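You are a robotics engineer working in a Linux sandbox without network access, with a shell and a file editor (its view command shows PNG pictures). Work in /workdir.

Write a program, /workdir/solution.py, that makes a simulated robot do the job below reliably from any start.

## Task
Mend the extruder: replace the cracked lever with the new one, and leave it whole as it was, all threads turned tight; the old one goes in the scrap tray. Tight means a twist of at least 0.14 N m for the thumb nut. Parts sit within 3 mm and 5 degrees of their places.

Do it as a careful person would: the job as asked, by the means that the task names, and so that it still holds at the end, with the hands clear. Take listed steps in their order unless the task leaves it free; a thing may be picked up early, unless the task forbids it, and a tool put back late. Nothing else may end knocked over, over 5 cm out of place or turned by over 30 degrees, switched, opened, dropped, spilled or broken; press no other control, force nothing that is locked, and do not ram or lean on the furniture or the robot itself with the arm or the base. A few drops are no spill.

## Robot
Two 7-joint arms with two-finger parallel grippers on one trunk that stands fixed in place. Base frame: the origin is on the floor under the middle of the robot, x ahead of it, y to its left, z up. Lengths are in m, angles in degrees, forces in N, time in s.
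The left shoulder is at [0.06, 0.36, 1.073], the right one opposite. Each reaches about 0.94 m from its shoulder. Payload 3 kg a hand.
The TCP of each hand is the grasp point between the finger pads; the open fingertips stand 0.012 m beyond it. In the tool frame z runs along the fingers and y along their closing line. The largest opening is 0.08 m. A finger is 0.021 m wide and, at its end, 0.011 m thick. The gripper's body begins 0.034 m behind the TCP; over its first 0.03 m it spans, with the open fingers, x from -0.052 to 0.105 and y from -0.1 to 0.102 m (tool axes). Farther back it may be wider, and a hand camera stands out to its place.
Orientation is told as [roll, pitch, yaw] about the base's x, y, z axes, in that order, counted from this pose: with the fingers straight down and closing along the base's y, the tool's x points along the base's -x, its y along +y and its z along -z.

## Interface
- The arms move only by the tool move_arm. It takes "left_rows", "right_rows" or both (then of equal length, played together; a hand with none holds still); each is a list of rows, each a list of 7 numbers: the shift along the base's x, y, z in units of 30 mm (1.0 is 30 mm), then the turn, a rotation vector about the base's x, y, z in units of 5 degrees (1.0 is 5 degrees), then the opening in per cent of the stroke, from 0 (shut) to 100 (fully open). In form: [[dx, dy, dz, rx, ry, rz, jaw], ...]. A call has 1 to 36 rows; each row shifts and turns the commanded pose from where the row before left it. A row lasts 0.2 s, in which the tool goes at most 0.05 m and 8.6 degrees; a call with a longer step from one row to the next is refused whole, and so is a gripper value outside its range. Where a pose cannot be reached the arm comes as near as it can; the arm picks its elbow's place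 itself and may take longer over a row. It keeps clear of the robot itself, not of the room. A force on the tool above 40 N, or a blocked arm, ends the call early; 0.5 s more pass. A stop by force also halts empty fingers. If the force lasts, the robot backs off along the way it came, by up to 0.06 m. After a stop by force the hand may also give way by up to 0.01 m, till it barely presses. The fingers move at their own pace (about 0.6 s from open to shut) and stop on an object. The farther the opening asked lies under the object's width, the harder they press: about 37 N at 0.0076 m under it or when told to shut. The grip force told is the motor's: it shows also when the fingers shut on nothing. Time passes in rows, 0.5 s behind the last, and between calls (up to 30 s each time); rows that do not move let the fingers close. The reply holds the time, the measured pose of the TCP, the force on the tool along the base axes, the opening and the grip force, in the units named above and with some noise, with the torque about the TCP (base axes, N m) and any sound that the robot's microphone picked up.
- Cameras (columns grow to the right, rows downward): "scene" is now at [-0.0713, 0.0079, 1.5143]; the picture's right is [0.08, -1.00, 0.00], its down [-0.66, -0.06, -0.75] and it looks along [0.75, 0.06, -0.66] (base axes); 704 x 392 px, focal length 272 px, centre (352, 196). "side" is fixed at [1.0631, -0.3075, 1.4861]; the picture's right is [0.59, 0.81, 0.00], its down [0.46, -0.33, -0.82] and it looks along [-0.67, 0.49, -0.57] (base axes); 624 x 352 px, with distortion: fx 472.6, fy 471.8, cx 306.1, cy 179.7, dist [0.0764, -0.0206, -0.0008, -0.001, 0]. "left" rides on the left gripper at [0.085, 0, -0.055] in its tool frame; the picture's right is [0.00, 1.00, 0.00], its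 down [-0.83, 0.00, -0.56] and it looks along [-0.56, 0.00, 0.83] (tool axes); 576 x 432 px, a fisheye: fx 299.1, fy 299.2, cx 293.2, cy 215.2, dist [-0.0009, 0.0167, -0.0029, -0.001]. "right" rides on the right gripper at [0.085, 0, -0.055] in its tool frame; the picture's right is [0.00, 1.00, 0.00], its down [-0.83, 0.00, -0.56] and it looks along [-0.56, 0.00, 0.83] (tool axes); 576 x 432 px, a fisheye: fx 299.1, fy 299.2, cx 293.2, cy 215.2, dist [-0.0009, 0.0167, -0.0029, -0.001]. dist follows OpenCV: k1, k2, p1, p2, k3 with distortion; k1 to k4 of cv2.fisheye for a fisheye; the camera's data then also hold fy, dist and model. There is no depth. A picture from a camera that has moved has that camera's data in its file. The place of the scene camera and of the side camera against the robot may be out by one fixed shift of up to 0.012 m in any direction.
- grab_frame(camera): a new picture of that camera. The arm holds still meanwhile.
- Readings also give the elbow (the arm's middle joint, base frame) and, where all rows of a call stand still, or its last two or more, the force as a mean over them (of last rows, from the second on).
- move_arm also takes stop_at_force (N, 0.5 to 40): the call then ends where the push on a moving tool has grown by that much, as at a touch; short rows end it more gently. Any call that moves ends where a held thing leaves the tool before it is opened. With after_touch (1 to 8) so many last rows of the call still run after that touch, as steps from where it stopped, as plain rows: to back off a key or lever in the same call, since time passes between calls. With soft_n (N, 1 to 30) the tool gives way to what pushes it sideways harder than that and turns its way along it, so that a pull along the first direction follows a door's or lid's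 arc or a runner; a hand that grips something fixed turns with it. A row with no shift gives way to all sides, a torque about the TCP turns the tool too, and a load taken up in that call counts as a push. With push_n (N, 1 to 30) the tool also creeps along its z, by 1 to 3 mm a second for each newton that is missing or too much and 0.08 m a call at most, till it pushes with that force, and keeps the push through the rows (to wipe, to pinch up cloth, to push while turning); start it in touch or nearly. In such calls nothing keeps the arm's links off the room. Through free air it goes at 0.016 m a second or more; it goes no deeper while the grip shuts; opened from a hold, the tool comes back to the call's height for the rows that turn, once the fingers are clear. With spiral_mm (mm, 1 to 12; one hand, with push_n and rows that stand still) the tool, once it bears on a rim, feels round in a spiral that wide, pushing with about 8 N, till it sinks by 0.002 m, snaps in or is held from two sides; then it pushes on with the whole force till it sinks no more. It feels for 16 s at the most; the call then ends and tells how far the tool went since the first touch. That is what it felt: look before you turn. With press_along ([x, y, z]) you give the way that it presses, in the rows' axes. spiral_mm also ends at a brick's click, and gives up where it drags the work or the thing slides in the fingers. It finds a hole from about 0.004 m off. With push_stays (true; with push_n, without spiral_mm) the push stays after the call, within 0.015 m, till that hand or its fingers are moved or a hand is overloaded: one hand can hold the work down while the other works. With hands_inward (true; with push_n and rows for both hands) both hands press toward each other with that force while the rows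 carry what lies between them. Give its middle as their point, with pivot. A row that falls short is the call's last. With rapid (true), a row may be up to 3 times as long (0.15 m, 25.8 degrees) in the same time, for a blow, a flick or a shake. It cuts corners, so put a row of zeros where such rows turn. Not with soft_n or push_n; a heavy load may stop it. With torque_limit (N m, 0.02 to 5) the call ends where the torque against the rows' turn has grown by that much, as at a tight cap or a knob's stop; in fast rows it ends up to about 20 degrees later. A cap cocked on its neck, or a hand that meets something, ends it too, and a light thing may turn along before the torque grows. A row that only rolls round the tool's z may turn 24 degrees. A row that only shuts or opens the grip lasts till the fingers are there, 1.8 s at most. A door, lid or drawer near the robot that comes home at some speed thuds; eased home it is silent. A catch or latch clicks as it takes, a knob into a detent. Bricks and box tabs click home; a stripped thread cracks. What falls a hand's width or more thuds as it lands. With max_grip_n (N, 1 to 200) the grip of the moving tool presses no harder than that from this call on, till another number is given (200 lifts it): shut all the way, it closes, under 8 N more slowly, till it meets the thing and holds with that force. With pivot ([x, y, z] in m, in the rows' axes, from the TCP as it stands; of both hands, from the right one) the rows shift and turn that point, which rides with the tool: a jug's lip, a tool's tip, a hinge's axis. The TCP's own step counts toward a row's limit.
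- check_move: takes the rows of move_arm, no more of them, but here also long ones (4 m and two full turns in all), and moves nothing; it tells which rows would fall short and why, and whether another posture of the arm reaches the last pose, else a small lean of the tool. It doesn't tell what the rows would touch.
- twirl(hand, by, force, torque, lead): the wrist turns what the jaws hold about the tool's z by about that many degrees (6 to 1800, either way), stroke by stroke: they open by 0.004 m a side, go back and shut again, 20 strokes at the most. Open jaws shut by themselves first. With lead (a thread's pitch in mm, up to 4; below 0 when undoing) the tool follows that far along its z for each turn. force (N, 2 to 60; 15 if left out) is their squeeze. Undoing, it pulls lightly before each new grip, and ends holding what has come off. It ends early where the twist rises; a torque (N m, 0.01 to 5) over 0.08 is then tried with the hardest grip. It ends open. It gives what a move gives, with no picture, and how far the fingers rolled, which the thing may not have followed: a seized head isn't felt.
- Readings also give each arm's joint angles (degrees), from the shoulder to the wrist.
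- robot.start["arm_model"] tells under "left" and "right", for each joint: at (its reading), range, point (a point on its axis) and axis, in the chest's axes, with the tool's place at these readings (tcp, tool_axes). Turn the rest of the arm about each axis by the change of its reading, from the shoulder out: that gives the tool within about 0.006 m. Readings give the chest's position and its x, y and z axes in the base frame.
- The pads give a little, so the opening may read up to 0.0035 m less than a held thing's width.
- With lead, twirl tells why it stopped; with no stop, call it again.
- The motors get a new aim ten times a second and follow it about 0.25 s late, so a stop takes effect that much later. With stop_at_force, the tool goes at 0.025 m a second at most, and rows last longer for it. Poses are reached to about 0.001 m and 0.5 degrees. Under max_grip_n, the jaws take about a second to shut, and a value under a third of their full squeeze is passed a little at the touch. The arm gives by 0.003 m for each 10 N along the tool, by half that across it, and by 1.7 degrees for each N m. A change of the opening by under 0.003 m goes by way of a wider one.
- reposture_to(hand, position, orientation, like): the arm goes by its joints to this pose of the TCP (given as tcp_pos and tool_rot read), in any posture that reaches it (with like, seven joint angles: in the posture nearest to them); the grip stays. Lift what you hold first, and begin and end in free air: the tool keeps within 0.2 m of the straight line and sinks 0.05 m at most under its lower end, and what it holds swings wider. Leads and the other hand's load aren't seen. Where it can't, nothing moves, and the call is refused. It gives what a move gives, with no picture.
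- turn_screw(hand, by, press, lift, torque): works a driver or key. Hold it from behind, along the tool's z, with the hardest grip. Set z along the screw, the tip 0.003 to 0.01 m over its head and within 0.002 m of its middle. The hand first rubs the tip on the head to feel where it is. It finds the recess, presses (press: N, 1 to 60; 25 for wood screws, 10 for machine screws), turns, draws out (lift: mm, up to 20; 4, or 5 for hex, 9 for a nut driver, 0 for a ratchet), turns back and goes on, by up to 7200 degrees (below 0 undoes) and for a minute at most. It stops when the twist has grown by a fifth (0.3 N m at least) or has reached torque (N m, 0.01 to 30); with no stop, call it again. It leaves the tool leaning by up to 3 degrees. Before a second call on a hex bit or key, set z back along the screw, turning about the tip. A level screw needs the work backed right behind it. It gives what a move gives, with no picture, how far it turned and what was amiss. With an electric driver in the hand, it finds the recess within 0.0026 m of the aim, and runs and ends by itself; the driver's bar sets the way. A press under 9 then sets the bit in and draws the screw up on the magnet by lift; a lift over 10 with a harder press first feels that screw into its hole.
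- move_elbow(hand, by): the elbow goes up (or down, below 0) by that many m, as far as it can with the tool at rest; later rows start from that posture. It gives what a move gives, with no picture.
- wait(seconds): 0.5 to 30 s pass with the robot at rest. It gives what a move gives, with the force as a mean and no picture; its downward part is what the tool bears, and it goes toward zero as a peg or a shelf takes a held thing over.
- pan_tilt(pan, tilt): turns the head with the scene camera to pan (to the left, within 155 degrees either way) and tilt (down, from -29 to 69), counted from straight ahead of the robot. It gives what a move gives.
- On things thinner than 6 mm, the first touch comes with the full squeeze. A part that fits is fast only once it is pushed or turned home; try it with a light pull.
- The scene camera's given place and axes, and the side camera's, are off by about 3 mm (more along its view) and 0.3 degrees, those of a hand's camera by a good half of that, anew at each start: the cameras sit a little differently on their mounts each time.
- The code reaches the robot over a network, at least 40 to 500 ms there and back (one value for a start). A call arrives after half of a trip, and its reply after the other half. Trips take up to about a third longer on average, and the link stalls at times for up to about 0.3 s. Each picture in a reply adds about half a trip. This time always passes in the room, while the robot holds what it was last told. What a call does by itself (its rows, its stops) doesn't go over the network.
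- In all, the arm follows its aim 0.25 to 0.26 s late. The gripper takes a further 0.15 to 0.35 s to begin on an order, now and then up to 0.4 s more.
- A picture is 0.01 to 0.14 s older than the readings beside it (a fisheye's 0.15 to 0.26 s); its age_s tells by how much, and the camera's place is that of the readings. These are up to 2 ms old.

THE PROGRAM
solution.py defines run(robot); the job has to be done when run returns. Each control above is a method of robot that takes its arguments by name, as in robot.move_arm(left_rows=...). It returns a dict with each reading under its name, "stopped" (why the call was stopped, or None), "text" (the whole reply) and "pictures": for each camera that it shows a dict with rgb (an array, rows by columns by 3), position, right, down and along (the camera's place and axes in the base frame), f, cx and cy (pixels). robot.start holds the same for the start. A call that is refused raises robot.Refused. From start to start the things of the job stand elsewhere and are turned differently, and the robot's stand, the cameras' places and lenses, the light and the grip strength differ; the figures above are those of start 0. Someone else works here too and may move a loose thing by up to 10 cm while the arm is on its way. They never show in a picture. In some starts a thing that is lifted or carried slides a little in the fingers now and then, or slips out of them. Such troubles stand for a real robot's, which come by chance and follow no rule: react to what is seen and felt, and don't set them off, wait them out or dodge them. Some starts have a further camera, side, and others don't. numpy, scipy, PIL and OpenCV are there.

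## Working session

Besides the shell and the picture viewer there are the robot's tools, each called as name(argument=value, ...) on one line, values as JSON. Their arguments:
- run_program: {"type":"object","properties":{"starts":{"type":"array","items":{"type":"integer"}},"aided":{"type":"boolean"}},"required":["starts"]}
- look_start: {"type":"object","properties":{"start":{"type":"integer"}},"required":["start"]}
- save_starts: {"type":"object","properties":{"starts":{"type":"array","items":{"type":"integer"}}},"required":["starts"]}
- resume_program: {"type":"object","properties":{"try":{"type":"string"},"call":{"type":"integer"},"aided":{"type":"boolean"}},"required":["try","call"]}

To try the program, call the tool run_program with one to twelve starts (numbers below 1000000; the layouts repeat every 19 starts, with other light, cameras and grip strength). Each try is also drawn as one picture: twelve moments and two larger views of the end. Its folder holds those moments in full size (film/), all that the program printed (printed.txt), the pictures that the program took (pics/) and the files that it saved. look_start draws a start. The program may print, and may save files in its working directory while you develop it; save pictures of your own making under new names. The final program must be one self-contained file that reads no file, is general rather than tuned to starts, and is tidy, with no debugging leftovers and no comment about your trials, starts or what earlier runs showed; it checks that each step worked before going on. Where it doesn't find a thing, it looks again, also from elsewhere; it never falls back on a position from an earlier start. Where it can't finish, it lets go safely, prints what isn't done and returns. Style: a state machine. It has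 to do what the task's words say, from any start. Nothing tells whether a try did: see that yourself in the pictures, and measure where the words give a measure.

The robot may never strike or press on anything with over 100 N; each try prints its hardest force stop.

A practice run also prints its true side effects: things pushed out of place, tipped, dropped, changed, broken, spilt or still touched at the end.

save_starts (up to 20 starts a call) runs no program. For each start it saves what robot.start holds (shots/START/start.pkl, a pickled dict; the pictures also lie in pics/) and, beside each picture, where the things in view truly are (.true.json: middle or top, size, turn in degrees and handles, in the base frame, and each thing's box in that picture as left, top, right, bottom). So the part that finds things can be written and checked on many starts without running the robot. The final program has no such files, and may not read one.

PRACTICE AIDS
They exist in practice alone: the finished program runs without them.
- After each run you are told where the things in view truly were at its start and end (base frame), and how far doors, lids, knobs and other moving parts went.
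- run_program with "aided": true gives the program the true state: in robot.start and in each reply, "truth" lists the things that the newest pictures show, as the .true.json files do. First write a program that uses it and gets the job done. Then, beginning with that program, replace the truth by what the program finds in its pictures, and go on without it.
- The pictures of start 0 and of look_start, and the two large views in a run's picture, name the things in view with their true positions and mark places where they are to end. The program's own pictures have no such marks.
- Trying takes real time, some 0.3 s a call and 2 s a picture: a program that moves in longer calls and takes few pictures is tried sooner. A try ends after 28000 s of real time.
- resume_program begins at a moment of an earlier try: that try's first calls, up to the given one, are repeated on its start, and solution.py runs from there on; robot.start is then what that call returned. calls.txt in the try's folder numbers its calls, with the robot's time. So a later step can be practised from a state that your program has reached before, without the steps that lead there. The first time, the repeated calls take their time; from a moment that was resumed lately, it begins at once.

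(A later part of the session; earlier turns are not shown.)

```bash
cd /workdir; cat src/50_bench.py
```

```text
# ---------------------------------------------------------------------------
# What is known of the bench
# ---------------------------------------------------------------------------

# A handle is a place to grip, in the part's axes and in mm: its middle, the closing line, the width
# along it, how far below the middle the fingertips may go, and how far closing may swing the part round.
Handle = collections.namedtuple("Handle", "point across width depth cost swing", defaults=(0, 0))
X, Y = np.eye(3)[:2]

NUT_HANDLES = [Handle((0, 0, 6), (math.sin(turn), math.cos(turn), 0), 19.5, 4) for turn in np.arange(5) * np.pi / 5]
NUT_HANDLES += [Handle((0, 0, 6), X, 19.5, 8, 3)]
COVER_HANDLES = [Handle((0, 14, 11.4), Y, 11.6, 3.4), Handle((0, 14, 11.4), X, 35.6, 3.4, 4)]
COVER_HANDLES += [Handle((along, 0, 3), apply(pose(turn=(COVER_TIPS, 0, 0)), Y), 55.4, 10, 8 + abs(along) / 25)
                  for along in (0, -22, 22)]
LEVER_HANDLES = [Handle((along, 0, 6), across, width, 5, cost, swing)
                 for along, cost, swing in ((72.5, 0, 30), (78, 0.6, 15), (60, 0.3, 45), (50, 0.3, 60), (39, 0.3, 30))
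                 for across, width in ((Y, 10.9), (UP, 12))]
LEVER_HANDLES += [Handle((21, -3.1, 6), Y, 17, 5, 2), Handle((0, 0, 6), Y, 14.6, 5, 3)]

NUT_TIPPING = 35

# How far off a guess may be, in mm and degrees, for a part that lies flat and for one that may lean.
LYING, ASKEW = (4, 4, 0.3, 0.3, 0.3, 5), (5, 5, 5, 10, 10, 8)

# A fit of this quality is believed; one of this quality leaves no room for a better one.
SURE, PLAIN = 0.58, 0.72


class Part:
    """A loose thing: it rests somewhere, sits in its seat or is in a hand."""

    def __init__(self, name, shape, area, seats=(), handles=(), rolls=(0,), period=360, key=(0, 0, 0), entry=0):
        self.name, self.shape, self.colour, self.area = name, shape, shape[0].colour, area * MM ** 2
        self.seats, self.handles, self.rolls, self.period = seats, handles, rolls, period
        self.key, self.entry = np.array(key) * MM, entry * MM
        self.middle = middle_of(shape)
        self.rest = self.seat = self.arm = self.held = self.width = None
        self.lost, self.turned, self.tight = True, 0.0, False

    @property
    def place(self):
        return self.arm.tool @ self.held if self.arm else self.rest

    @property
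    def centre(self):
        return apply(self.place, self.middle)

    def yaws(self, roll):
        """Yaws at which the part, so rolled, looks different."""
        period = max(self.period, 180) if roll % 180 else self.period
        return np.linspace(0, period, max(4, period // 10), endpoint=False)

    def roll_at(self, place):
        """The roll into which the part would settle from a place."""
        return max(self.rolls, key=lambda roll: place[2, :3] @ pose(turn=(roll, 0, 0))[2, :3])

    def lies_at(self, place, seat=None):
        self.rest, self.seat, self.arm, self.lost = place, seat, None, False

    def lose(self):
        self.rest, self.seat, self.arm, self.lost = self.place, None, None, True


class Bench:
    """The extruder, the loose things and the bare wood between them."""

    def __init__(self, extruder):
        self.nuts = [Part("thumb nut", NUT, 340, NUT_SEATS, NUT_HANDLES, (0, 90), 36, entry=5.5) for _ in STUDS]
        self.cover = Part("cover", COVER, 4900, [COVER_SEAT], COVER_HANDLES, (0, 180 - COVER_TIPS),
                          key=(0, STUDS[0][1], 0), entry=11.5)
        self.old_lever, self.new_lever = (
            Part(name, shape, 1200, [LEVER_SEAT], LEVER_HANDLES, rolls=(0, 180, -90), entry=13)
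            for name, shape in (("cracked lever", OLD_LEVER), ("new lever", NEW_LEVER)))
        self.tray = Part("scrap tray", TRAY, 10000, period=180)
        self.parts = [*self.nuts, self.cover, self.old_lever, self.new_lever, self.tray]
        for part, seat in zip(self.parts, (*NUT_SEATS, COVER_SEAT, LEVER_SEAT)):
            part.seat = seat
        self.put_extruder(extruder)
        self.map = Sheet(extruder[:3, 3], 0.3, 0.004)
        self.seen, self.bare = np.zeros((2, self.map.count, self.map.count))

    def put_extruder(self, place):
        self.extruder, self.level = place, place[2, 3]
        for part in self.parts:
            if part.seat:
                part.lies_at(self.seat_place(part.seat), part.seat)

    def seat_place(self, seat):
        return self.extruder @ flat(*np.array(seat) * MM)

    def in_seat(self, seat):
        return next((part for part in self.parts if part.seat == seat), None)

    def open_seats(self, part):
        return [seat for seat in part.seats if self.in_seat(seat) in (None, part)]

    def seat_at(self, part, place):
        """The seat in which a part sits if it is at this place, or None. A loose nut may sit high."""
        play, marks = THREAD_LENGTH * (part in self.nuts and not part.tight), [part.key, part.middle]
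        for seat in self.open_seats(part):
            off = apply(place, marks) - apply(self.seat_place(seat), marks)
            off[:, 2] -= np.clip(off[:, 2], 0, play)
            if np.linalg.norm(off, axis=1).max() < 2.5 * MM and lean_of(place) < 4:
                return seat
        return None

    def is_aside(self, part):
        """True if a part is known to lie on the bench, off the extruder."""
        return not (part.arm or part.lost) and part.centre[2] < self.level + 0.025

    def scene(self, *without):
        return [(FRAME, self.extruder)] + [(TRAY_WALLS if part is self.tray else part.shape, part.place)
                                           for part in self.parts if not part.lost and part not in without]

    def solid_points(self, *without):
        """Points on the edges of all that a hand could run into."""
        return np.vstack([apply(place, piece.edges[0]) for shape, place in self.scene(*without) for piece in shape])

    def floor_at(self, point):
        in_tray = not self.tray.lost and (np.abs(apply(inverse(self.tray.place), point)[:2]) < TRAY_HALF).all()
        return self.level + TRAY_FLOOR * in_tray

    def candidates(self, part, picture):
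        """The places at which a picture may show a part lying flat, the likeliest first."""
        scene, fits = self.scene(part), []
        sheet = Sheet((*picture.camera[:2, 3], self.level + 1.5 * part.middle[2]), 0.4, 0.002)
        for patch, roll in itertools.product(patches(picture, part.colour, sheet, part.area, scene, 3)[:5], part.rolls):
            floor = self.level if part is self.tray else self.floor_at(patch)
            for guess in likely_places(picture, part.colour, part.shape, lying(part.shape, roll), patch, floor,
                                       part.yaws(roll), scene, 2):
                fits.append(fit([picture], part.shape, guess, scene, (5, 5, 0.3, 0, 0, 8), reaches=(5, 3, 2)))
        return [entry.place for entry in best_first(fits, 0.25)]

    def suspects(self, part, pictures, floor):
        """The places at which pictures from several sides of a point may show a part, however it lies."""
        scene = self.scene(part)
        guesses = [place for picture in pictures for place in self.candidates(part, picture)[:3]]
        guesses += [self.seat_place(seat) for seat in self.open_seats(part)]
        fits = [fit(pictures, part.shape, guess, scene, LYING) for guess in guesses]
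        if not best_first(fits, PLAIN):
            guesses += [part.rest] * (part.rest is not None)
            middles = lumps(pictures, part.colour, floor, part.area * 0.02, scene)[:3]
            for middle, roll in itertools.product(middles, part.rolls):
                guesses += likely_poses(pictures, part.colour, part.shape, middle, roll, part.yaws(roll))
            fits += [fit(pictures, part.shape, guess, scene, ASKEW) for guess in guesses]
        return [entry.place for entry in best_first(fits, 0.4)]

    def note_wood(self, picture):
        rows, columns = np.indices(self.seen.shape)
        steep = unit(picture.camera[:3, 3] - self.map.point(columns, rows))[..., 2] > 0.5
        shown = steep * (1 - self.map.hidden(picture, self.scene()))
        self.seen += shown * self.map.throw(picture, np.ones_like(picture.valid))
        self.bare += shown * self.map.throw(picture, picture.share["wood"])

    def rule_out(self, point):
        cv2.circle(self.bare, np.round(self.map.cells(point)).astype(int).tolist(), 6, 0, -1)

    def clearance(self, part):
        """A map of the distance to all that is not bare wood, this part aside."""
        taken = cv2.blur((self.bare < 0.7 * np.maximum(self.seen, 0.5)).astype(np.float32), (3, 3)) > 0.45
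        taken[[0, -1]] = taken[:, [0, -1]] = True
        for shape, place in self.scene(part):
            outline = self.map.cells(apply(place, corners_of(shape)))
            taken |= cv2.fillConvexPoly(np.zeros_like(self.seen), cv2.convexHull(outline.round().astype(np.int32)), 1) > 0
        return cv2.distanceTransform((~taken).astype(np.uint8), cv2.DIST_L2, 5) * self.map.cell

    def free_places(self, part, arms):
        """Places on bare wood where these arms may set a part down upright, with their costs.

        A nut may also be set down on its rim, from where it tips upright.
        """
        clearance = self.clearance(part)
        spots = self.map.point(*np.indices(clearance.shape)[:, ::4, ::4].reshape(2, -1))
        away = np.linalg.norm((spots - self.extruder[:3, 3])[:, :2], axis=1)
        stretch = np.min([np.linalg.norm((spots - arm.shoulder)[:, :2], axis=1) for arm in arms], 0)
        places = []
        for yaw, roll in itertools.product(range(0, 360, 30), (0, NUT_TIPPING) if part in self.nuts else (0,)):
            posture = flat(0, 0, 0, yaw) @ lying(part.shape, roll)
            outline = apply(posture, np.vstack([piece.edges[0][::9] for piece in part.shape]))
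            room = self.map.read(clearance, spots[:, None] + np.vstack([outline, outline / 2])).min(1)
            costs = 10 * away + 4 * ramp(-room, -0.045, -0.012) + 5 * ramp(stretch, 0.7, 0.86) + roll / 5
            places += [(costs[index], flat(*spots[index, :2], self.level) @ posture)
                       for index in np.nonzero((room > 0.012) & (away > 0.08))[0]]
        places.sort(key=lambda entry: entry[0])
        return places[:400] + places[400::5]

    def places_in_tray(self):
        """Places for the cracked lever on the tray's floor, with their costs."""
        lever = self.old_lever
        posture = lying(lever.shape[1:2], lever.roll_at(lever.place))
        posture[:3, 3] += 3.7 * MM * posture[:3, 0]
        return [(abs(turn) / 15, self.tray.place @ flat(0, aside * MM, TRAY_FLOOR, turn) @ half_turn @ posture)
                for half_turn in (np.eye(4), flat(0, 0, 0, 180))
                for turn, aside in ((0, 0), (-12, 7), (-12, -7), (12, 7), (12, -7), (-24, 10), (-24, -10), (24, 10), (24, -10))]

    def in_tray(self, part):
        if part.arm or part.lost or self.tray.lost:
            return False
        corners = apply(inverse(self.tray.place) @ part.place, corners_of(part.shape))
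        return bool((np.abs(corners[:, :2]) < TRAY_HALF).all())


# ---------------------------------------------------------------------------
# Choosing an arm, a grip and a place
# ---------------------------------------------------------------------------

HOVER, TRAVEL_HEIGHT = 0.028, 0.125
FINGERTIP = np.array([(x, y, 12) for x in (-10.5, 10.5) for y in (-1, 1)]) * MM

RELEASE = 6 * MM
MEETING_HEIGHT, DRAG = 0.09, 0.03
CARRY_HEIGHT, CARRY_MARGIN, CARRY_STEP = 0.03, 0.01, 0.018

# The hand may pitch about its closing line. Closing may also roll a lever a little.
PITCHES, SKEWS = (0, 8, -8, 15, -15, 22, -22, 30, -30, 38), (0, 10, -10)

# `tool` is the tool's pose in the part's axes as it closes, `held` the part's in the tool's once it has.
Grip = collections.namedtuple("Grip", "cost tool held width opening")
Move = collections.namedtuple("Move", "arm grip place")


def grips_of(part, up, askew):
    """The ways to take a part in whose axes this way is up."""
    grips, up = [], unit(np.array(up))
    for handle, side in itertools.product(part.handles, (1, -1)):
        across, point = side * np.array(handle.across), np.array(handle.point) * MM
        if abs(across @ up) > 0.4:
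            continue
        depth = min(handle.depth * MM, ((point - corners_of(part.shape)) @ up).max() - 0.5 * MM)
        along = unit(across * (across @ up) - up)
        square = np.eye(4)
        square[:3] = np.c_[np.cross(across, along), across, along, point]
        askews = itertools.product(SKEWS, range(-handle.swing, handle.swing + 1, 15))
        askews = askews if askew and handle.swing else [(0, 0)]
        for (skew, swing), pitch in itertools.product(askews, PITCHES):
            pitched = square @ pose(turn=(0, pitch, 0))
            closing = about(point, skew * square[:3, 0] + swing * up) @ pitched
            slant = math.radians(abs(swing))
            opening = (handle.width + 21 * math.sin(slant)) / math.cos(slant) + 11 + abs(skew) / 3
            rise = up @ closing[:3, :3]
            lowest = (FINGERTIP * (1, opening / 2 + 13.5, 1) @ rise).min()
            backed = flat(0, 0, (lowest + depth) / -rise[2])
            camera_at_tail = part.handles is LEVER_HANDLES and square[0, 0] > 0
            cost = handle.cost + 0.8 * (abs(pitch) / 15) ** 1.2 + abs(skew) / 2 + abs(swing) / 10 + 0.5 * camera_at_tail
            grips.append(Grip(cost, closing @ backed, inverse(pitched @ backed), handle.width * MM, opening * MM))
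    return grips


def hand_shape(*gaps):
    return HAND_BODY + finger_shape(*[round(gap / MM) for gap in gaps])


def can_share(first, second):
    """True if two hands can have these grips on one part at once, each leaning no more than it can."""
    offset = first.held @ second.tool
    pairs = itertools.product(*[hand_shape(grip.width, grip.width + 2 * RELEASE) for grip in (first, second)])
    return -0.55 < offset[2, 2] < 0.3 and all(own.room_to(other, offset) > 6 * MM for own, other in pairs)


class Planner:
    """Plans the moves of one part on the bench as it is now."""

    def __init__(self, bench, part, arms):
        """`arms` tells what it costs to use each arm."""
        self.bench, self.part, self.arms = bench, part, arms
        self.solid = bench.solid_points(part)

    def is_clear(self, shape, place, margin, lowest):
        points = apply(inverse(place), self.solid)
        return (apply(place, corners_of(shape))[:, 2].min() > self.bench.level + lowest
                and all(piece.distance(points).min() > margin for piece in shape))

    def hand_is_clear(self, tool, width, opening):
        return (self.is_clear(HAND_BODY, tool, 4 * MM, 6 * MM)
                and self.is_clear(finger_shape(round(width / MM), round(opening / MM)), tool, 0.5 * MM, -3 * MM))

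    def can_take(self, place, grip):
        swung = place @ grip.tool @ grip.held
        if not self.hand_is_clear(place @ grip.tool, grip.width, grip.opening):
            return False
        if np.allclose(swung, place):
            return True
        own = apply(inverse(grip.tool), corners_of(self.part.shape))
        return (self.is_clear(self.part.shape, swung, 3 * MM, -np.inf)
                and all(finger.distance(own).min() > 1.5 * MM for finger in finger_shape(round(grip.opening / MM))))

    def strain(self, arm, tools):
        """The strain at tool poses or at the hovering poses above them, whichever is worse."""
        return np.maximum(arm.strain(tools), arm.strain(raised(tools, HOVER)))

    def holds(self, start):
        """The arms and grips that could take the part at the start, with their costs; None is where it is now."""
        part = self.part
        if start is None and part.arm:
            return [(0, part.arm, Grip(0, None, part.held, part.width, None))]
        askew = start is None
        start = part.place if start is None else start
        grips, holds = grips_of(part, tuple(start[2, :3].round(2)), askew), []
        for arm, cost in self.arms.items() if grips else ():
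            strains = self.strain(arm, start @ np.array([grip.tool for grip in grips]))
            holds += [(cost + grip.cost + strain, arm, grip) for grip, strain in zip(grips, strains) if strain < np.inf]
        return sorted(holds, key=lambda hold: hold[0])

    def moves(self, goals, start=None, most_lean=50):
        """The moves to any of the goals with their costs, the cheapest first."""
        places, extras = np.array([place for _, place in goals]), np.array([cost for cost, _ in goals])
        taken_at, waiting, order = self.part.place if start is None else start, [], itertools.count()
        for cost, arm, grip in self.holds(start) + [(np.inf, None, None)] if goals else ():
            while waiting and waiting[0][0] <= cost + extras.min():
                total, _, move = heapq.heappop(waiting)
                if self.hand_is_clear(move.place @ inverse(move.grip.held), move.grip.width, move.grip.width + RELEASE):
                    yield total, move
            if arm and (grip.tool is None or self.can_take(taken_at, grip)):
                tools = places @ inverse(grip.held)
                totals = cost + extras + self.strain(arm, tools)
                for index in np.nonzero((totals < np.inf) & (-tools[:, 2, 2] > math.cos(math.radians(most_lean))))[0]:
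                    heapq.heappush(waiting, (totals[index], next(order), Move(arm, grip, places[index])))

    def direct(self, goals, start=None, most_lean=50):
        return next(self.moves(goals, start, most_lean), (np.inf, None))

    def stopover(self, goals, most_lean=50):
        """The best move to a free place from which the part can go on to a goal, with the cost of both."""
        best, tried = (np.inf, None), set()
        arms = [self.part.arm] if self.part.arm else self.arms
        for total, move in self.moves(self.bench.free_places(self.part, arms)):
            if total >= best[0] or len(tried) >= (40 if best[1] else 200):
                break
            if move.place.tobytes() not in tried:
                tried.add(move.place.tobytes())
                total += self.direct(goals, move.place, most_lean)[0]
                best = min(best, (total, move), key=lambda entry: entry[0])
        return best

    def hand_over(self, arms):
        """The moves of two arms by which one passes the part to the other, which can set it down upright."""
        part = self.part
        seconds = [grip for grip in sorted(grips_of(part, tuple(UP), False), key=lambda grip: grip.cost)
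                   if apply(grip.tool, corners_of(HAND_BODY))[:, 2].min() > 6 * MM]
        spots = np.array([place[:3, 3] for _, place in self.bench.free_places(part, arms)[::40]])
        for _, giver, first in self.holds(None) if len(spots) else ():
            if first.tool is None or self.can_take(part.place, first):
                taker = next(arm for arm in arms if arm is not giver)
                for second in filter(functools.partial(can_share, first), seconds):
                    place = self.meeting_place(spots, giver, inverse(first.held), taker, second.tool)
                    if place is not None:
                        return Move(giver, first, place), Move(taker, second, place)
        return None

    def meeting_place(self, spots, giver, first, taker, second):
        """The part's place over one of the spots at which two hands, so set in its axes, meet most easily."""
        across, up = unit(first[:3, 2] - second[:3, 2]), -unit(first[:3, 2] + second[:3, 2])
        level = inverse(np.r_[np.c_[across, np.cross(up, across), up, first[:3, 3]], [[0, 0, 0, 1]]])
        hanging = min(apply(level @ tool, corners_of(HAND_BODY))[:, 2].min() for tool in (first, second))
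        places = np.array([flat(x, y, self.bench.level + MEETING_HEIGHT - hanging, yaw - 90 * giver.sense) @ level
                           for x, y, _ in spots for yaw in (0, -20, 20)])
        strains = giver.strain(places @ first) + taker.strain(places @ second)
        return places[strains.argmin()] if strains.min() < 1.5 else None

    def drag(self):
        """An arm, a pose with the shut fingertips on the part, and the shift that draws it into the open."""
        part, options = self.part, []
        clearance, back = self.bench.clearance(part), inverse(part.place)
        outline = apply(part.place, np.vstack([piece.edges[0][::5] for piece in part.shape]))
        for way, aside in itertools.product(np.c_[disc(0, 0, 1, 12), np.zeros(12)], (0, 0.004, 0.008, 0.016)):
            above = part.centre + aside * way + UP
            top = above - UP * min(piece.entry(apply(back, above), -back[None, :3, 2], 4 * MM)[0] for piece in part.shape)
            room = self.bench.map.read(clearance, outline + np.array([[way], [2 * way]]) * DRAG).mean()
            for yaw, pitch in itertools.product(range(0, 360, 30), (0, 25)) if np.isfinite(top).all() else ():
                tool = flat(*top, yaw) @ FINGERS_DOWN @ pose(turn=(0, pitch, 0)) @ flat(0.0105 * (pitch > 0), 0, -0.012)
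                options += [(cost / 4 + arm.strain(tool) + 100 * (aside - room) + pitch / 25, arm, tool, DRAG * way)
                            for arm, cost in self.arms.items()]
        for cost, arm, tool, shift in sorted(options, key=lambda option: option[0]):
            poses = raised(tool, -4 * MM), flat(*shift) @ tool
            if cost < np.inf and all(self.hand_is_clear(stage, 0, 0) for stage in poses):
                return arm, tool, shift
        return None

    def lowest_pose(self, tool):
        """The pose above or below this one at which the hand and its load just clear all things."""
        part, rooms = self.part, []
        for shape, place in ((hand_shape(part.width), tool), (part.shape, tool @ part.held)):
            back = inverse(place)
            below = apply(back, self.solid[::2] - UP)
            rooms += [piece.entry(below, back[None, :3, 2], CARRY_MARGIN).min() - 1 for piece in shape]
            rooms.append(apply(place, corners_of(shape))[:, 2].min() - self.bench.level - CARRY_HEIGHT)
        return raised(tool, -min(rooms))

    def carrying_path(self, target):
        """The way to a tool pose that keeps the load low and turns it where it would come to least harm."""
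        arm, centre = self.part.arm, apply(self.part.held, self.part.middle)
        start, end = apply(arm.tool, centre), apply(target, centre)
        spots = np.linspace(start, end, math.ceil(np.linalg.norm((end - start)[:2]) / CARRY_STEP) + 1)
        turns, clearance = arm.path_to(target, np.inf), self.bench.clearance(self.part)
        top = max(arm.tool[2, 3], target[2, 3])

        @functools.lru_cache(maxsize=None)
        def lowest(spot, turn):
            tool = flat(*spots[spot] - apply(turns[turn], centre)) @ turns[turn]
            return self.lowest_pose(arm.within_reach(raised(tool, top - tool[2, 3])))

        def turning_at(halt):
            steps = [(spot, 0) for spot in range(halt)] + [(halt, turn) for turn in range(len(turns))]
            steps += [(spot, len(turns) - 1) for spot in range(halt + 1, len(spots))]
            return np.array([lowest(*step) for step in steps])

        def risk(tools):
            centres = (tools @ flat(*centre))[:, :3, 3]
            crowded = ramp(-self.bench.map.read(clearance, centres[None])[0], -0.06, 0)
            return ((centres[:, 2] - self.bench.level) * (1 + crowded) + np.isinf(arm.strain(tools))).sum()

        halts = {round(share * (len(spots) - 1)) for share in np.linspace(0, 1, 5)}
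        tools = min(map(turning_at, halts), key=risk)
        heights = ndimage.maximum_filter1d(np.r_[arm.tool[2, 3], tools[:, 2, 3], target[2, 3]], 3)[1:-1]
        tools[:, 2, 3] = np.minimum(np.maximum.accumulate(heights), np.maximum.accumulate(heights[::-1])[::-1])
        path = [arm.tool]
        for tool in [*tools, target]:
            rise = tool[2, 3] - path[-1][2, 3]
            count = math.ceil(abs(rise) / CARRY_STEP)
            path += [raised(path[-1] if rise > 0 else raised(tool, -rise), rise * step / count) for step in range(1, count)]
            path.append(tool)
        return path
```

```bash
cd /workdir; cat src/60_worker.py
```

```text
# ---------------------------------------------------------------------------
# Looking, taking, putting and turning
# ---------------------------------------------------------------------------

GUARD, TOUCH = 6.0, 2.0

# The views for calibrating: the wrist's angle, the tool's lean and the cover's distance beyond the TCP.
CLOSE_VIEWS = ((-160, (0, 0, 0), 0.058), (-105, (20, 0, 0), 0.08), (-50, (0, 20, 0), 0.07),
               (5, (-20, 0, 0), 0.08), (55, (0, 0, 0), 0.058))

NUT_GRIP, NUT_OPENING = 14 * MM, 25.5 * MM
LONGEST_STROKE, RUNNING_SQUEEZE = 290, 18
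SEATING_TWIST, WANTED_TWIST = 0.1, 0.24


class Worker:
    """The two arms at the bench. One works at a time while the other stands aside."""

    def __init__(self, robot):
        self.arms = [Arm(robot, side) for side in ("left", "right")]
        self.arm = self.bench = None
        self.failures = collections.Counter()

    @property
    def load(self):
        return next((part for part in self.bench.parts if part.arm), None) if self.bench else None

    # -- Getting about --------------------------------------------------------

    def use(self, arm):
        if arm is not self.arm:
            self.rise()
            for other in self.arms:
                if other is not arm:
                    other.park()
            self.arm = arm
        if self.bench and not arm.calibrated:
            self.calibrate()

    def arm_costs(self, part):
        if self.load:
            return {self.arm: 0}
        return {arm: 0.7 * (arm is not self.arm) + 0.7 * (not arm.calibrated) + self.failures[arm, part]
                for arm in self.arms}

    def clear_height(self, tool):
        """The TCP's height at which a hand so turned passes over the extruder with its load."""
        hanging = apply(tool, corners_of(hand_shape(self.arm.opening)))
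        if self.load:
            hanging = np.vstack([hanging, apply(tool @ self.load.held, corners_of(self.load.shape))])
        return self.bench.level + TRAVEL_HEIGHT + max(0, tool[2, 3] - hanging[:, 2].min() - 0.02)

    def rise(self, height=0):
        if self.arm and self.bench:
            here = self.arm.tool
            missing = max(height, self.clear_height(here)) - here[2, 3]
            if missing > 4 * MM:
                self.arm.go(self.arm.within_reach(raised(here, missing)))

    def travel(self, target):
        """Goes up, across and down to a pose."""
        arm, height = self.arm, self.clear_height(target)
        if apart(arm.tool, target) > 0.012 or angle_between(arm.tool, target) > 12:
            self.rise(height)
            arm.raise_elbow()
            arm.go(arm.within_reach(raised(target, max(0, height - target[2, 3]))))
            if target[2, 3] >= height:
                return
        arm.go(target, step=0.015)

    def carry(self, part, target):
        """Takes the tool with its load to a pose, no higher than it must go."""
        arm = self.arm
        for _ in range(3):
            arm.raise_elbow()
            arm.follow(Planner(self.bench, part, {}).carrying_path(target))
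            if arm.is_at(target):
                return
        raise Setback(f"the {arm.side} arm did not arrive")

    # -- Looking --------------------------------------------------------------

    def viewpoint(self, arm, point, offset, lean=(0, 0, 0), wrist=None):
        """The easiest tool pose that has a point at about this offset from the TCP, and its cost."""
        offsets = np.array(offset) - [(0, 0, 0), (0.06, 0, 0), (0.12, 0, 0)]
        tools = np.array([[flat(*point, yaw) @ FINGERS_DOWN @ pose(turn=lean) @ flat(*-offset)
                           for yaw in range(0, 360, 10)] for offset in offsets])
        costs = arm.strain(tools) + np.abs(arm.posture(tools)[0] - (arm.wrist if wrist is None else wrist)) / 90
        costs += [[0], [3], [6]]
        return costs.min(), tools.reshape(-1, 4, 4)[costs.argmin()]

    def view(self, point, offset, lean=(0, 0, 0), wrist=None):
        """A picture of a point by the working arm, or None if it can't get there."""
        cost, tool = self.viewpoint(self.arm, point, np.add(offset, (0, 0.07 * bool(self.load), 0)), lean, wrist)
        if cost == np.inf:
            return None
        if not self.load:
            self.arm.opening = STROKE
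        self.travel(tool)
        return self.arm.look()

    def view_by_any_arm(self, point, offset, wrist=None):
        costs = self.arm_costs(None)
        self.use(min(costs, key=lambda arm: 3 * costs[arm] + self.viewpoint(arm, point, offset)[0]))
        return self.view(point, offset, wrist=wrist)

    def calibrate(self):
        """Finds the working arm's camera mount, and the extruder's exact place, from views all round it."""
        arm, bench = self.arm, self.bench
        top = apply(bench.extruder, (0, 0, 0.07))
        views = CLOSE_VIEWS if arm.wrist < WRIST_MIDDLE else CLOSE_VIEWS[::-1]
        pictures = [self.view(top, (0.02, 0, distance), lean, wrist) for wrist, lean, distance in views]
        pictures = [picture for picture in pictures if picture]
        shape = FRAME + [piece.shifted(*part.seat) for part in bench.parts if part.seat for piece in part.shape]
        known = any(other.calibrated for other in self.arms)
        found = calibrate(arm, pictures, shape, bench.extruder, 0.3 if known else 6) if len(pictures) > 2 else NO_FIT
        if found.quality < SURE:
            raise Setback(f"the {arm.side} camera does not show the extruder clearly")
        arm.calibrated = True
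        bench.put_extruder(found.place)

    def survey(self):
        """Looks at the bench from three sides for the loose things and for bare wood."""
        bench = self.bench
        pictures = self.views_round(bench.extruder[:3, 3], (-0.02, 0, 0.23), 3)
        for part in bench.parts:
            if part.lost:
                guesses = [place for picture in pictures for place in bench.candidates(part, picture)[:2]]
                self.recognise(part, pictures, guesses)
        for picture in pictures:
            bench.note_wood(picture)

    def recognise(self, part, pictures, guesses, spread=LYING, least=SURE):
        """Takes the best of the guesses as the part's place if the pictures bear it out."""
        fits = best_first((fit(pictures, part.shape, guess, self.bench.scene(part), spread) for guess in guesses), least)
        if fits:
            part.lies_at(fits[0].place, self.bench.seat_at(part, fits[0].place))
        return bool(fits)

    def sight(self, part, picture):
        """Looks for a part where it was, then in all of a close picture. It is lost if it isn't there."""
        if not self.recognise(part, [picture], [part.place]):
            part.lose()
            near = [place for place in self.bench.candidates(part, picture) if apart(place, picture.camera) < 0.17]
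            self.recognise(part, [picture], near[:3])
        return not part.lost

    def views_round(self, point, offset, count):
        """Pictures of a point from several sides."""
        wrists = WRIST_MIDDLE + np.linspace(-1, 1, count) * (20 + 30 * count)
        wrists = wrists if self.arm.wrist < WRIST_MIDDLE else wrists[::-1]
        return list(filter(None, [self.view_by_any_arm(point, offset, wrist) for wrist in wrists]))

    def hunt(self, part):
        """Looks for a lost part from place to place and checks each likely one from close by."""
        bench = self.bench
        last = bench.extruder[:3, 3] if part.rest is None else np.r_[part.centre[:2], bench.level]
        around = [apply(bench.extruder, (*spot, 0)) for spot in disc(0, 0, 0.14, 4)]
        for spot in [last] + sorted(around, key=lambda spot: np.linalg.norm(spot - last)):
            pictures = self.views_round(spot, (0, 0, 0.2), 3)
            suspects = bench.suspects(part, pictures, spot) if pictures else []
            for _ in range(2):
                if suspects:
                    point = apply(suspects[0], part.middle)
                    near = [place for place in suspects if np.linalg.norm(apply(place, part.middle) - point) < 0.02]
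                    suspects = [place for place in suspects if np.linalg.norm(apply(place, part.middle) - point) >= 0.02]
                    close = self.views_round(point, (0.04, 0, 0.11), 2)
                    if close and (self.recognise(part, close, near, LYING, PLAIN) or self.recognise(part, close, near, ASKEW)):
                        return
        raise Setback(f"the {part.name} is nowhere to be seen")

    def check_hold(self, part):
        """Feels and looks how a part sits in the fingers. Gives the picture."""
        arm = self.arm
        picture = arm.look()
        if not arm.holds(part.width):
            raise Setback(f"the {part.name} has slipped out")

        def fitted(slide, spread):
            return fit([picture], part.shape, arm.tool @ slide @ part.held, self.bench.scene(part), spread,
                       arm.tool, (10, 6, 3, 2, 2))

        best = fitted(np.eye(4), (3, 0.3, 0.5, 0.3, 0.5, 0.5))
        for pitch in (0, 10, -10, 25, -25, 45, -45):
            slid = fitted(pose(turn=(0, pitch, 0)), (4, 0.3, 4, 0.5, 6, 0.7))
            best = slid if slid.quality > best.quality + 0.15 else best
            if best.quality > SURE:
                break
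        if best.quality > 0.4:
            part.held = inverse(arm.tool) @ best.place
        return picture

    # -- Taking and putting ---------------------------------------------------

    def take(self, part, move):
        """Looks at a part from just above and lifts it, unless it no longer lies as planned."""
        self.use(move.arm)
        arm, grip, planned = self.arm, move.grip, part.place
        arm.opening = grip.opening
        self.travel(raised(planned @ grip.tool, HOVER))
        if not self.sight(part, arm.look()):
            raise Setback(f"the {part.name} is not where it was")
        target = part.place @ grip.tool
        if apart(target, planned @ grip.tool) > 6 * MM or angle_between(planned, part.place) > 10:
            return
        if apart(target, arm.tool) > 1.5 * MM or angle_between(target, arm.tool) > 2:
            arm.go(raised(target, HOVER))
        arm.go(target, step=0.005, stop_at_force=GUARD)
        arm.align((0, 0, 0), target[:3, 3], 0.6 * MM)
        ahead, _, below = apply(inverse(arm.tool), target[:3, 3])
        arm.set_fingers(0)
        if not arm.holds(grip.width):
            arm.set_fingers(grip.opening)
            raise Setback(f"the fingers missed the {part.name}")
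        seat, part.seat = part.seat, None
        part.arm, part.held, part.width = arm, flat(ahead, 0, below) @ grip.held, grip.width
        if arm.shift(0.02 * UP, step=0.003 if seat else 0.005, stop_at_force=2 * GUARD):
            if arm.holds(part.width):
                arm.shift((target[2, 3] - arm.tool[2, 3]) * UP, step=0.002, stop_at_force=GUARD)
                self.let_go(part, part.place, self.bench.seat_at(part, part.place))
            raise Setback(f"the {part.name} did not come up")

    def let_go(self, part, place, seat=None):
        """Opens the fingers and rises to where the camera shows the part well."""
        self.arm.set_fingers(part.width + RELEASE)
        part.lies_at(place, seat)
        self.arm.shift(HOVER * UP, step=0.008)

    def hover(self, part, place, height):
        """Carries a part to above a place and looks at it there. Gives no picture if it has slid by much."""
        planned = part.held
        self.carry(part, raised(place, height) @ inverse(planned))
        picture = self.check_hold(part)
        slid = np.linalg.norm((inverse(planned) - inverse(part.held))[:3, 3])
        return picture if slid < 2.5 * MM and angle_between(planned, part.held) < 4 else None

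    def height_over(self, part, place):
        return (apply(part.place, part.key) - apply(place, part.key))[2]

    def sink(self, part, place, depth=1.2 * MM):
        """Lowers a part till it is that near its place or gets no further. True if it is all but there."""
        before, height, touched = np.inf, self.height_over(part, place), True
        while touched and depth < height < before - 0.7 * MM:
            touched = self.arm.shift(-(height + 2 * MM) * UP, step=1.2 * MM, stop_at_force=TOUCH)
            before, height = height, self.height_over(part, place)
        if not self.arm.holds(part.width):
            raise Setback(f"the {part.name} has slipped out")
        return height < depth + 2.3 * MM

    def put(self, part, place):
        """Sets a hovering part down and sees that it lies there."""
        arm = self.arm
        arm.play(arm.path_to(raised(place, 5 * MM) @ inverse(part.held), 0.004), stop_at_force=TOUCH)
        if not self.sink(part, place):
            self.check_hold(part)
            if not self.sink(part, place):
                self.bench.rule_out(part.centre)
                raise Setback(f"the {part.name} does not come to rest there")
        floor = flat(*part.centre[:2], self.bench.floor_at(part.centre), yaw_of(place))
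        self.let_go(part, floor @ lying(part.shape, part.roll_at(place)))
        self.sight(part, arm.look())

    def centre_over(self, part, place):
        """Brings a part to just over its pins."""
        self.arm.go(raised(place, part.entry + 3 * MM) @ inverse(part.held), step=0.004, stop_at_force=GUARD)
        self.arm.align(apply(part.held, part.key), apply(place, part.key), 0.6 * MM)

    def insert(self, part, seat):
        """Feels a hovering part onto its pins, lets go and sees that it sits."""
        arm, place = self.arm, self.bench.seat_place(seat)
        for _ in range(4):
            self.centre_over(part, place)
            if not self.sink(part, place):
                arm.feel_round()
                self.sink(part, place)
            self.check_hold(part)
            if self.height_over(part, place) < 3.5 * MM:
                self.let_go(part, place, seat)
                if not self.sits(part, [arm.look()]):
                    part.lose()
                    raise Setback(f"the {part.name} is not in its seat")
                return
            arm.shift((part.entry + 4 * MM - self.height_over(part, place)) * UP, step=0.004)
        raise Setback(f"the {part.name} does not go onto its pins")

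    def sits(self, part, pictures):
        """True if the pictures show a part in the seat where it should be."""
        found = fit(pictures, part.shape, part.place, self.bench.scene(part), (2, 2, 2, 2, 2, 3))
        return found.quality > SURE - 0.1 and self.bench.seat_at(part, found.place) == part.seat

    # -- Righting what has fallen badly ---------------------------------------

    def hand_over(self, part, take):
        """Passes a hovering part to the other hand."""
        giver, taker, grip = self.arm, take.arm, take.grip
        try:
            taker.opening = grip.opening
            taker.go(part.place @ grip.tool @ flat(0, 0, -HOVER))
            pictures = [giver.look(), taker.look()]
            found = fit(pictures, part.shape, part.place, [(each.fingers, each.tool) for each in pictures], ASKEW)
            target = (found.place if found.quality > SURE else part.place) @ grip.tool
            taker.go(target @ flat(0, 0, -HOVER))
            taker.go(target, step=0.005, stop_at_force=GUARD)
            taker.set_fingers(0)
            if not taker.holds(grip.width):
                raise Setback(f"the fingers missed the {part.name}")
            self.arm, part.arm, part.held, part.width = taker, taker, grip.held, grip.width
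        finally:
            idle = giver if self.arm is taker else taker
            idle.set_fingers(min(idle.gap + 2 * RELEASE, STROKE))
            idle.shift(-2 * HOVER * idle.tool[:3, 2])
            idle.park()

    def drag(self, part, arm, tool, shift):
        """Draws a part along under the shut fingertips and sees where it has got to."""
        self.use(arm)
        arm.opening = 0
        self.travel(raised(tool, 0.008))
        arm.shift(-0.02 * UP, step=1.5 * MM, stop_at_force=TOUCH)
        arm.shift(shift, step=0.003, push_n=4)
        arm.shift(HOVER * UP)
        part.lies_at(flat(*shift) @ part.place)
        part.lose()

    # -- Turning nuts ---------------------------------------------------------

    def reach_for_nut(self, nut, way):
        """Brings the open fingers round a nut on its stud, square to its flats and wound up for a stroke."""
        seat = self.bench.seat_place(nut.seat)
        tools = nut.place @ np.array([flat(0, 0, NUT_GRIP, yaw) for yaw in range(0, 360, 36)]) @ FINGERS_DOWN
        costs = self.arm_costs(nut)
        self.use(min(costs, key=lambda arm: costs[arm] + np.sort(arm.strain(raised(tools, 0.04)))[3]))
        arm = self.arm
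        tool = tools[np.argmin(arm.strain(tools) + way * arm.sense * arm.posture(tools)[0] / 50)]
        tool[:2, 3] = seat[:2, 3]
        arm.opening = NUT_OPENING + 2 * MM
        self.travel(raised(tool, 0.018))
        arm.align((0, 0, 0), seat[:3, 3], 1 * MM)
        arm.go(tool, step=0.005, stop_at_force=GUARD)

    def regrip(self, nut, way, squeeze=200, stroke=LONGEST_STROKE):
        """Opens, winds back by whole flats till there is room for a stroke, and grips the nut again."""
        arm = self.arm
        if arm.opening < NUT_OPENING:
            arm.set_fingers(NUT_OPENING)
        flats = min(arm.room(-way) // 36, math.ceil((stroke - arm.room(way)) / 36))
        if flats > 0 and arm.roll(-way * 36 * flats):
            raise Setback(arm.reply["stopped"])
        risen = np.clip(nut.turned / 360 * LEAD, 0, THREAD_LENGTH)
        error = self.bench.seat_place(nut.seat)[:3, 3] + (NUT_GRIP + risen) * UP - arm.tool[:3, 3]
        if np.linalg.norm(error) > 0.8 * MM:
            arm.shift(error)
        arm.set_fingers(0, squeeze)
        if not arm.holds(NUT_HANDLES[0].width * MM):
            arm.set_fingers(NUT_OPENING)
            raise Setback("the fingers missed the thumb nut")

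    def stroke(self, nut, way, **options):
        """Turns a nut as far as the wrist goes. True if something stopped it."""
        before = self.arm.wrist
        stopped = self.arm.roll(way * min(self.arm.room(way), LONGEST_STROKE), **options)
        nut.turned += way * abs(self.arm.wrist - before)
        return stopped

    def unscrew(self, nut):
        """Turns a nut under a light pull till it comes off its stud."""
        self.reach_for_nut(nut, 1)
        arm, seat = self.arm, self.bench.seat_place(nut.seat)
        for _ in range(10):
            self.regrip(nut, 1)
            grip_height = arm.tool[2, 3] - seat[2, 3] - min(nut.turned / 360 * LEAD, THREAD_LENGTH)
            arm.shift(1.5 * MM * UP)
            self.stroke(nut, 1, rest=3)
            if not arm.reply["stopped"] and arm.reading("mean force")[2] < -2:
                arm.shift(-0.9 * MM * UP)
            elif not arm.is_held_back():
                break
        else:
            arm.set_fingers(NUT_OPENING)
            raise Setback("the thumb nut does not come off")
        nut.seat, nut.tight, nut.arm, nut.width = None, False, arm, NUT_HANDLES[0].width * MM
        nut.held = inverse(flat(0, 0, grip_height) @ FINGERS_DOWN)

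    def start_thread(self, nut, seat):
        """Turns a hovering nut onto a stud till the thread holds against a pull."""
        arm, axis = self.arm, self.bench.seat_place(seat)[:3, 3]
        for _ in range(4):
            arm.roll(arm.room(1), STEEPEST_TURN, nut.place[:3, 3])
            place = flat(*axis, yaw_of(nut.place))
            self.centre_over(nut, place)
            self.sink(nut, place, THREAD_LENGTH + 1 * MM)
            arm.shift(-0.8 * MM * UP)
            nut.turned = THREAD_LENGTH / LEAD * 360
            self.stroke(nut, -1, step=STEEPEST_TURN, axis=nut.place[:3, 3], torque_limit=2 * SEATING_TWIST)
            if arm.is_held_back() and arm.holds(nut.width):
                arm.set_fingers(NUT_OPENING)
                nut.lies_at(flat(*axis, yaw_of(nut.place)), seat)
                return
            self.check_hold(nut)
        raise Setback("the thumb nut does not take its thread")

    def twist_home(self, nut):
        """Turns a nut on in small steps with the hardest grip. True once two steps in a row took enough twist."""
        self.regrip(nut, -1, stroke=90)
        twists = [0]
        while len(twists) < 9:
            self.arm.roll(-7)
            twists.append(self.arm.reading("torque")[2])
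            if np.mean(twists[-2:]) >= WANTED_TWIST and min(twists[-2:]) > SEATING_TWIST:
                return True
        return False

    def tighten(self, nut):
        """Runs a nut down with a light grip till it meets its seat, then twists it home."""
        arm = self.arm
        if apart(arm.tool, nut.place) > 2 * MM or arm.tool[2, 3] - nut.place[2, 3] > 0.02 or arm.tool[2, 2] > -0.9997:
            self.reach_for_nut(nut, -1)
            arm = self.arm
        for _ in range(10):
            self.regrip(nut, -1, RUNNING_SQUEEZE)
            if self.stroke(nut, -1, torque_limit=SEATING_TWIST) and self.twist_home(nut):
                nut.tight, nut.turned = True, 0
                break
        nut.rest = flat(*nut.rest[:3, 3], lean_and_yaw(arm.tool)[1])
        arm.set_fingers(NUT_OPENING)
        arm.shift(HOVER * UP, step=0.008)
        if not nut.tight:
            raise Setback("the thumb nut does not get tight")
```

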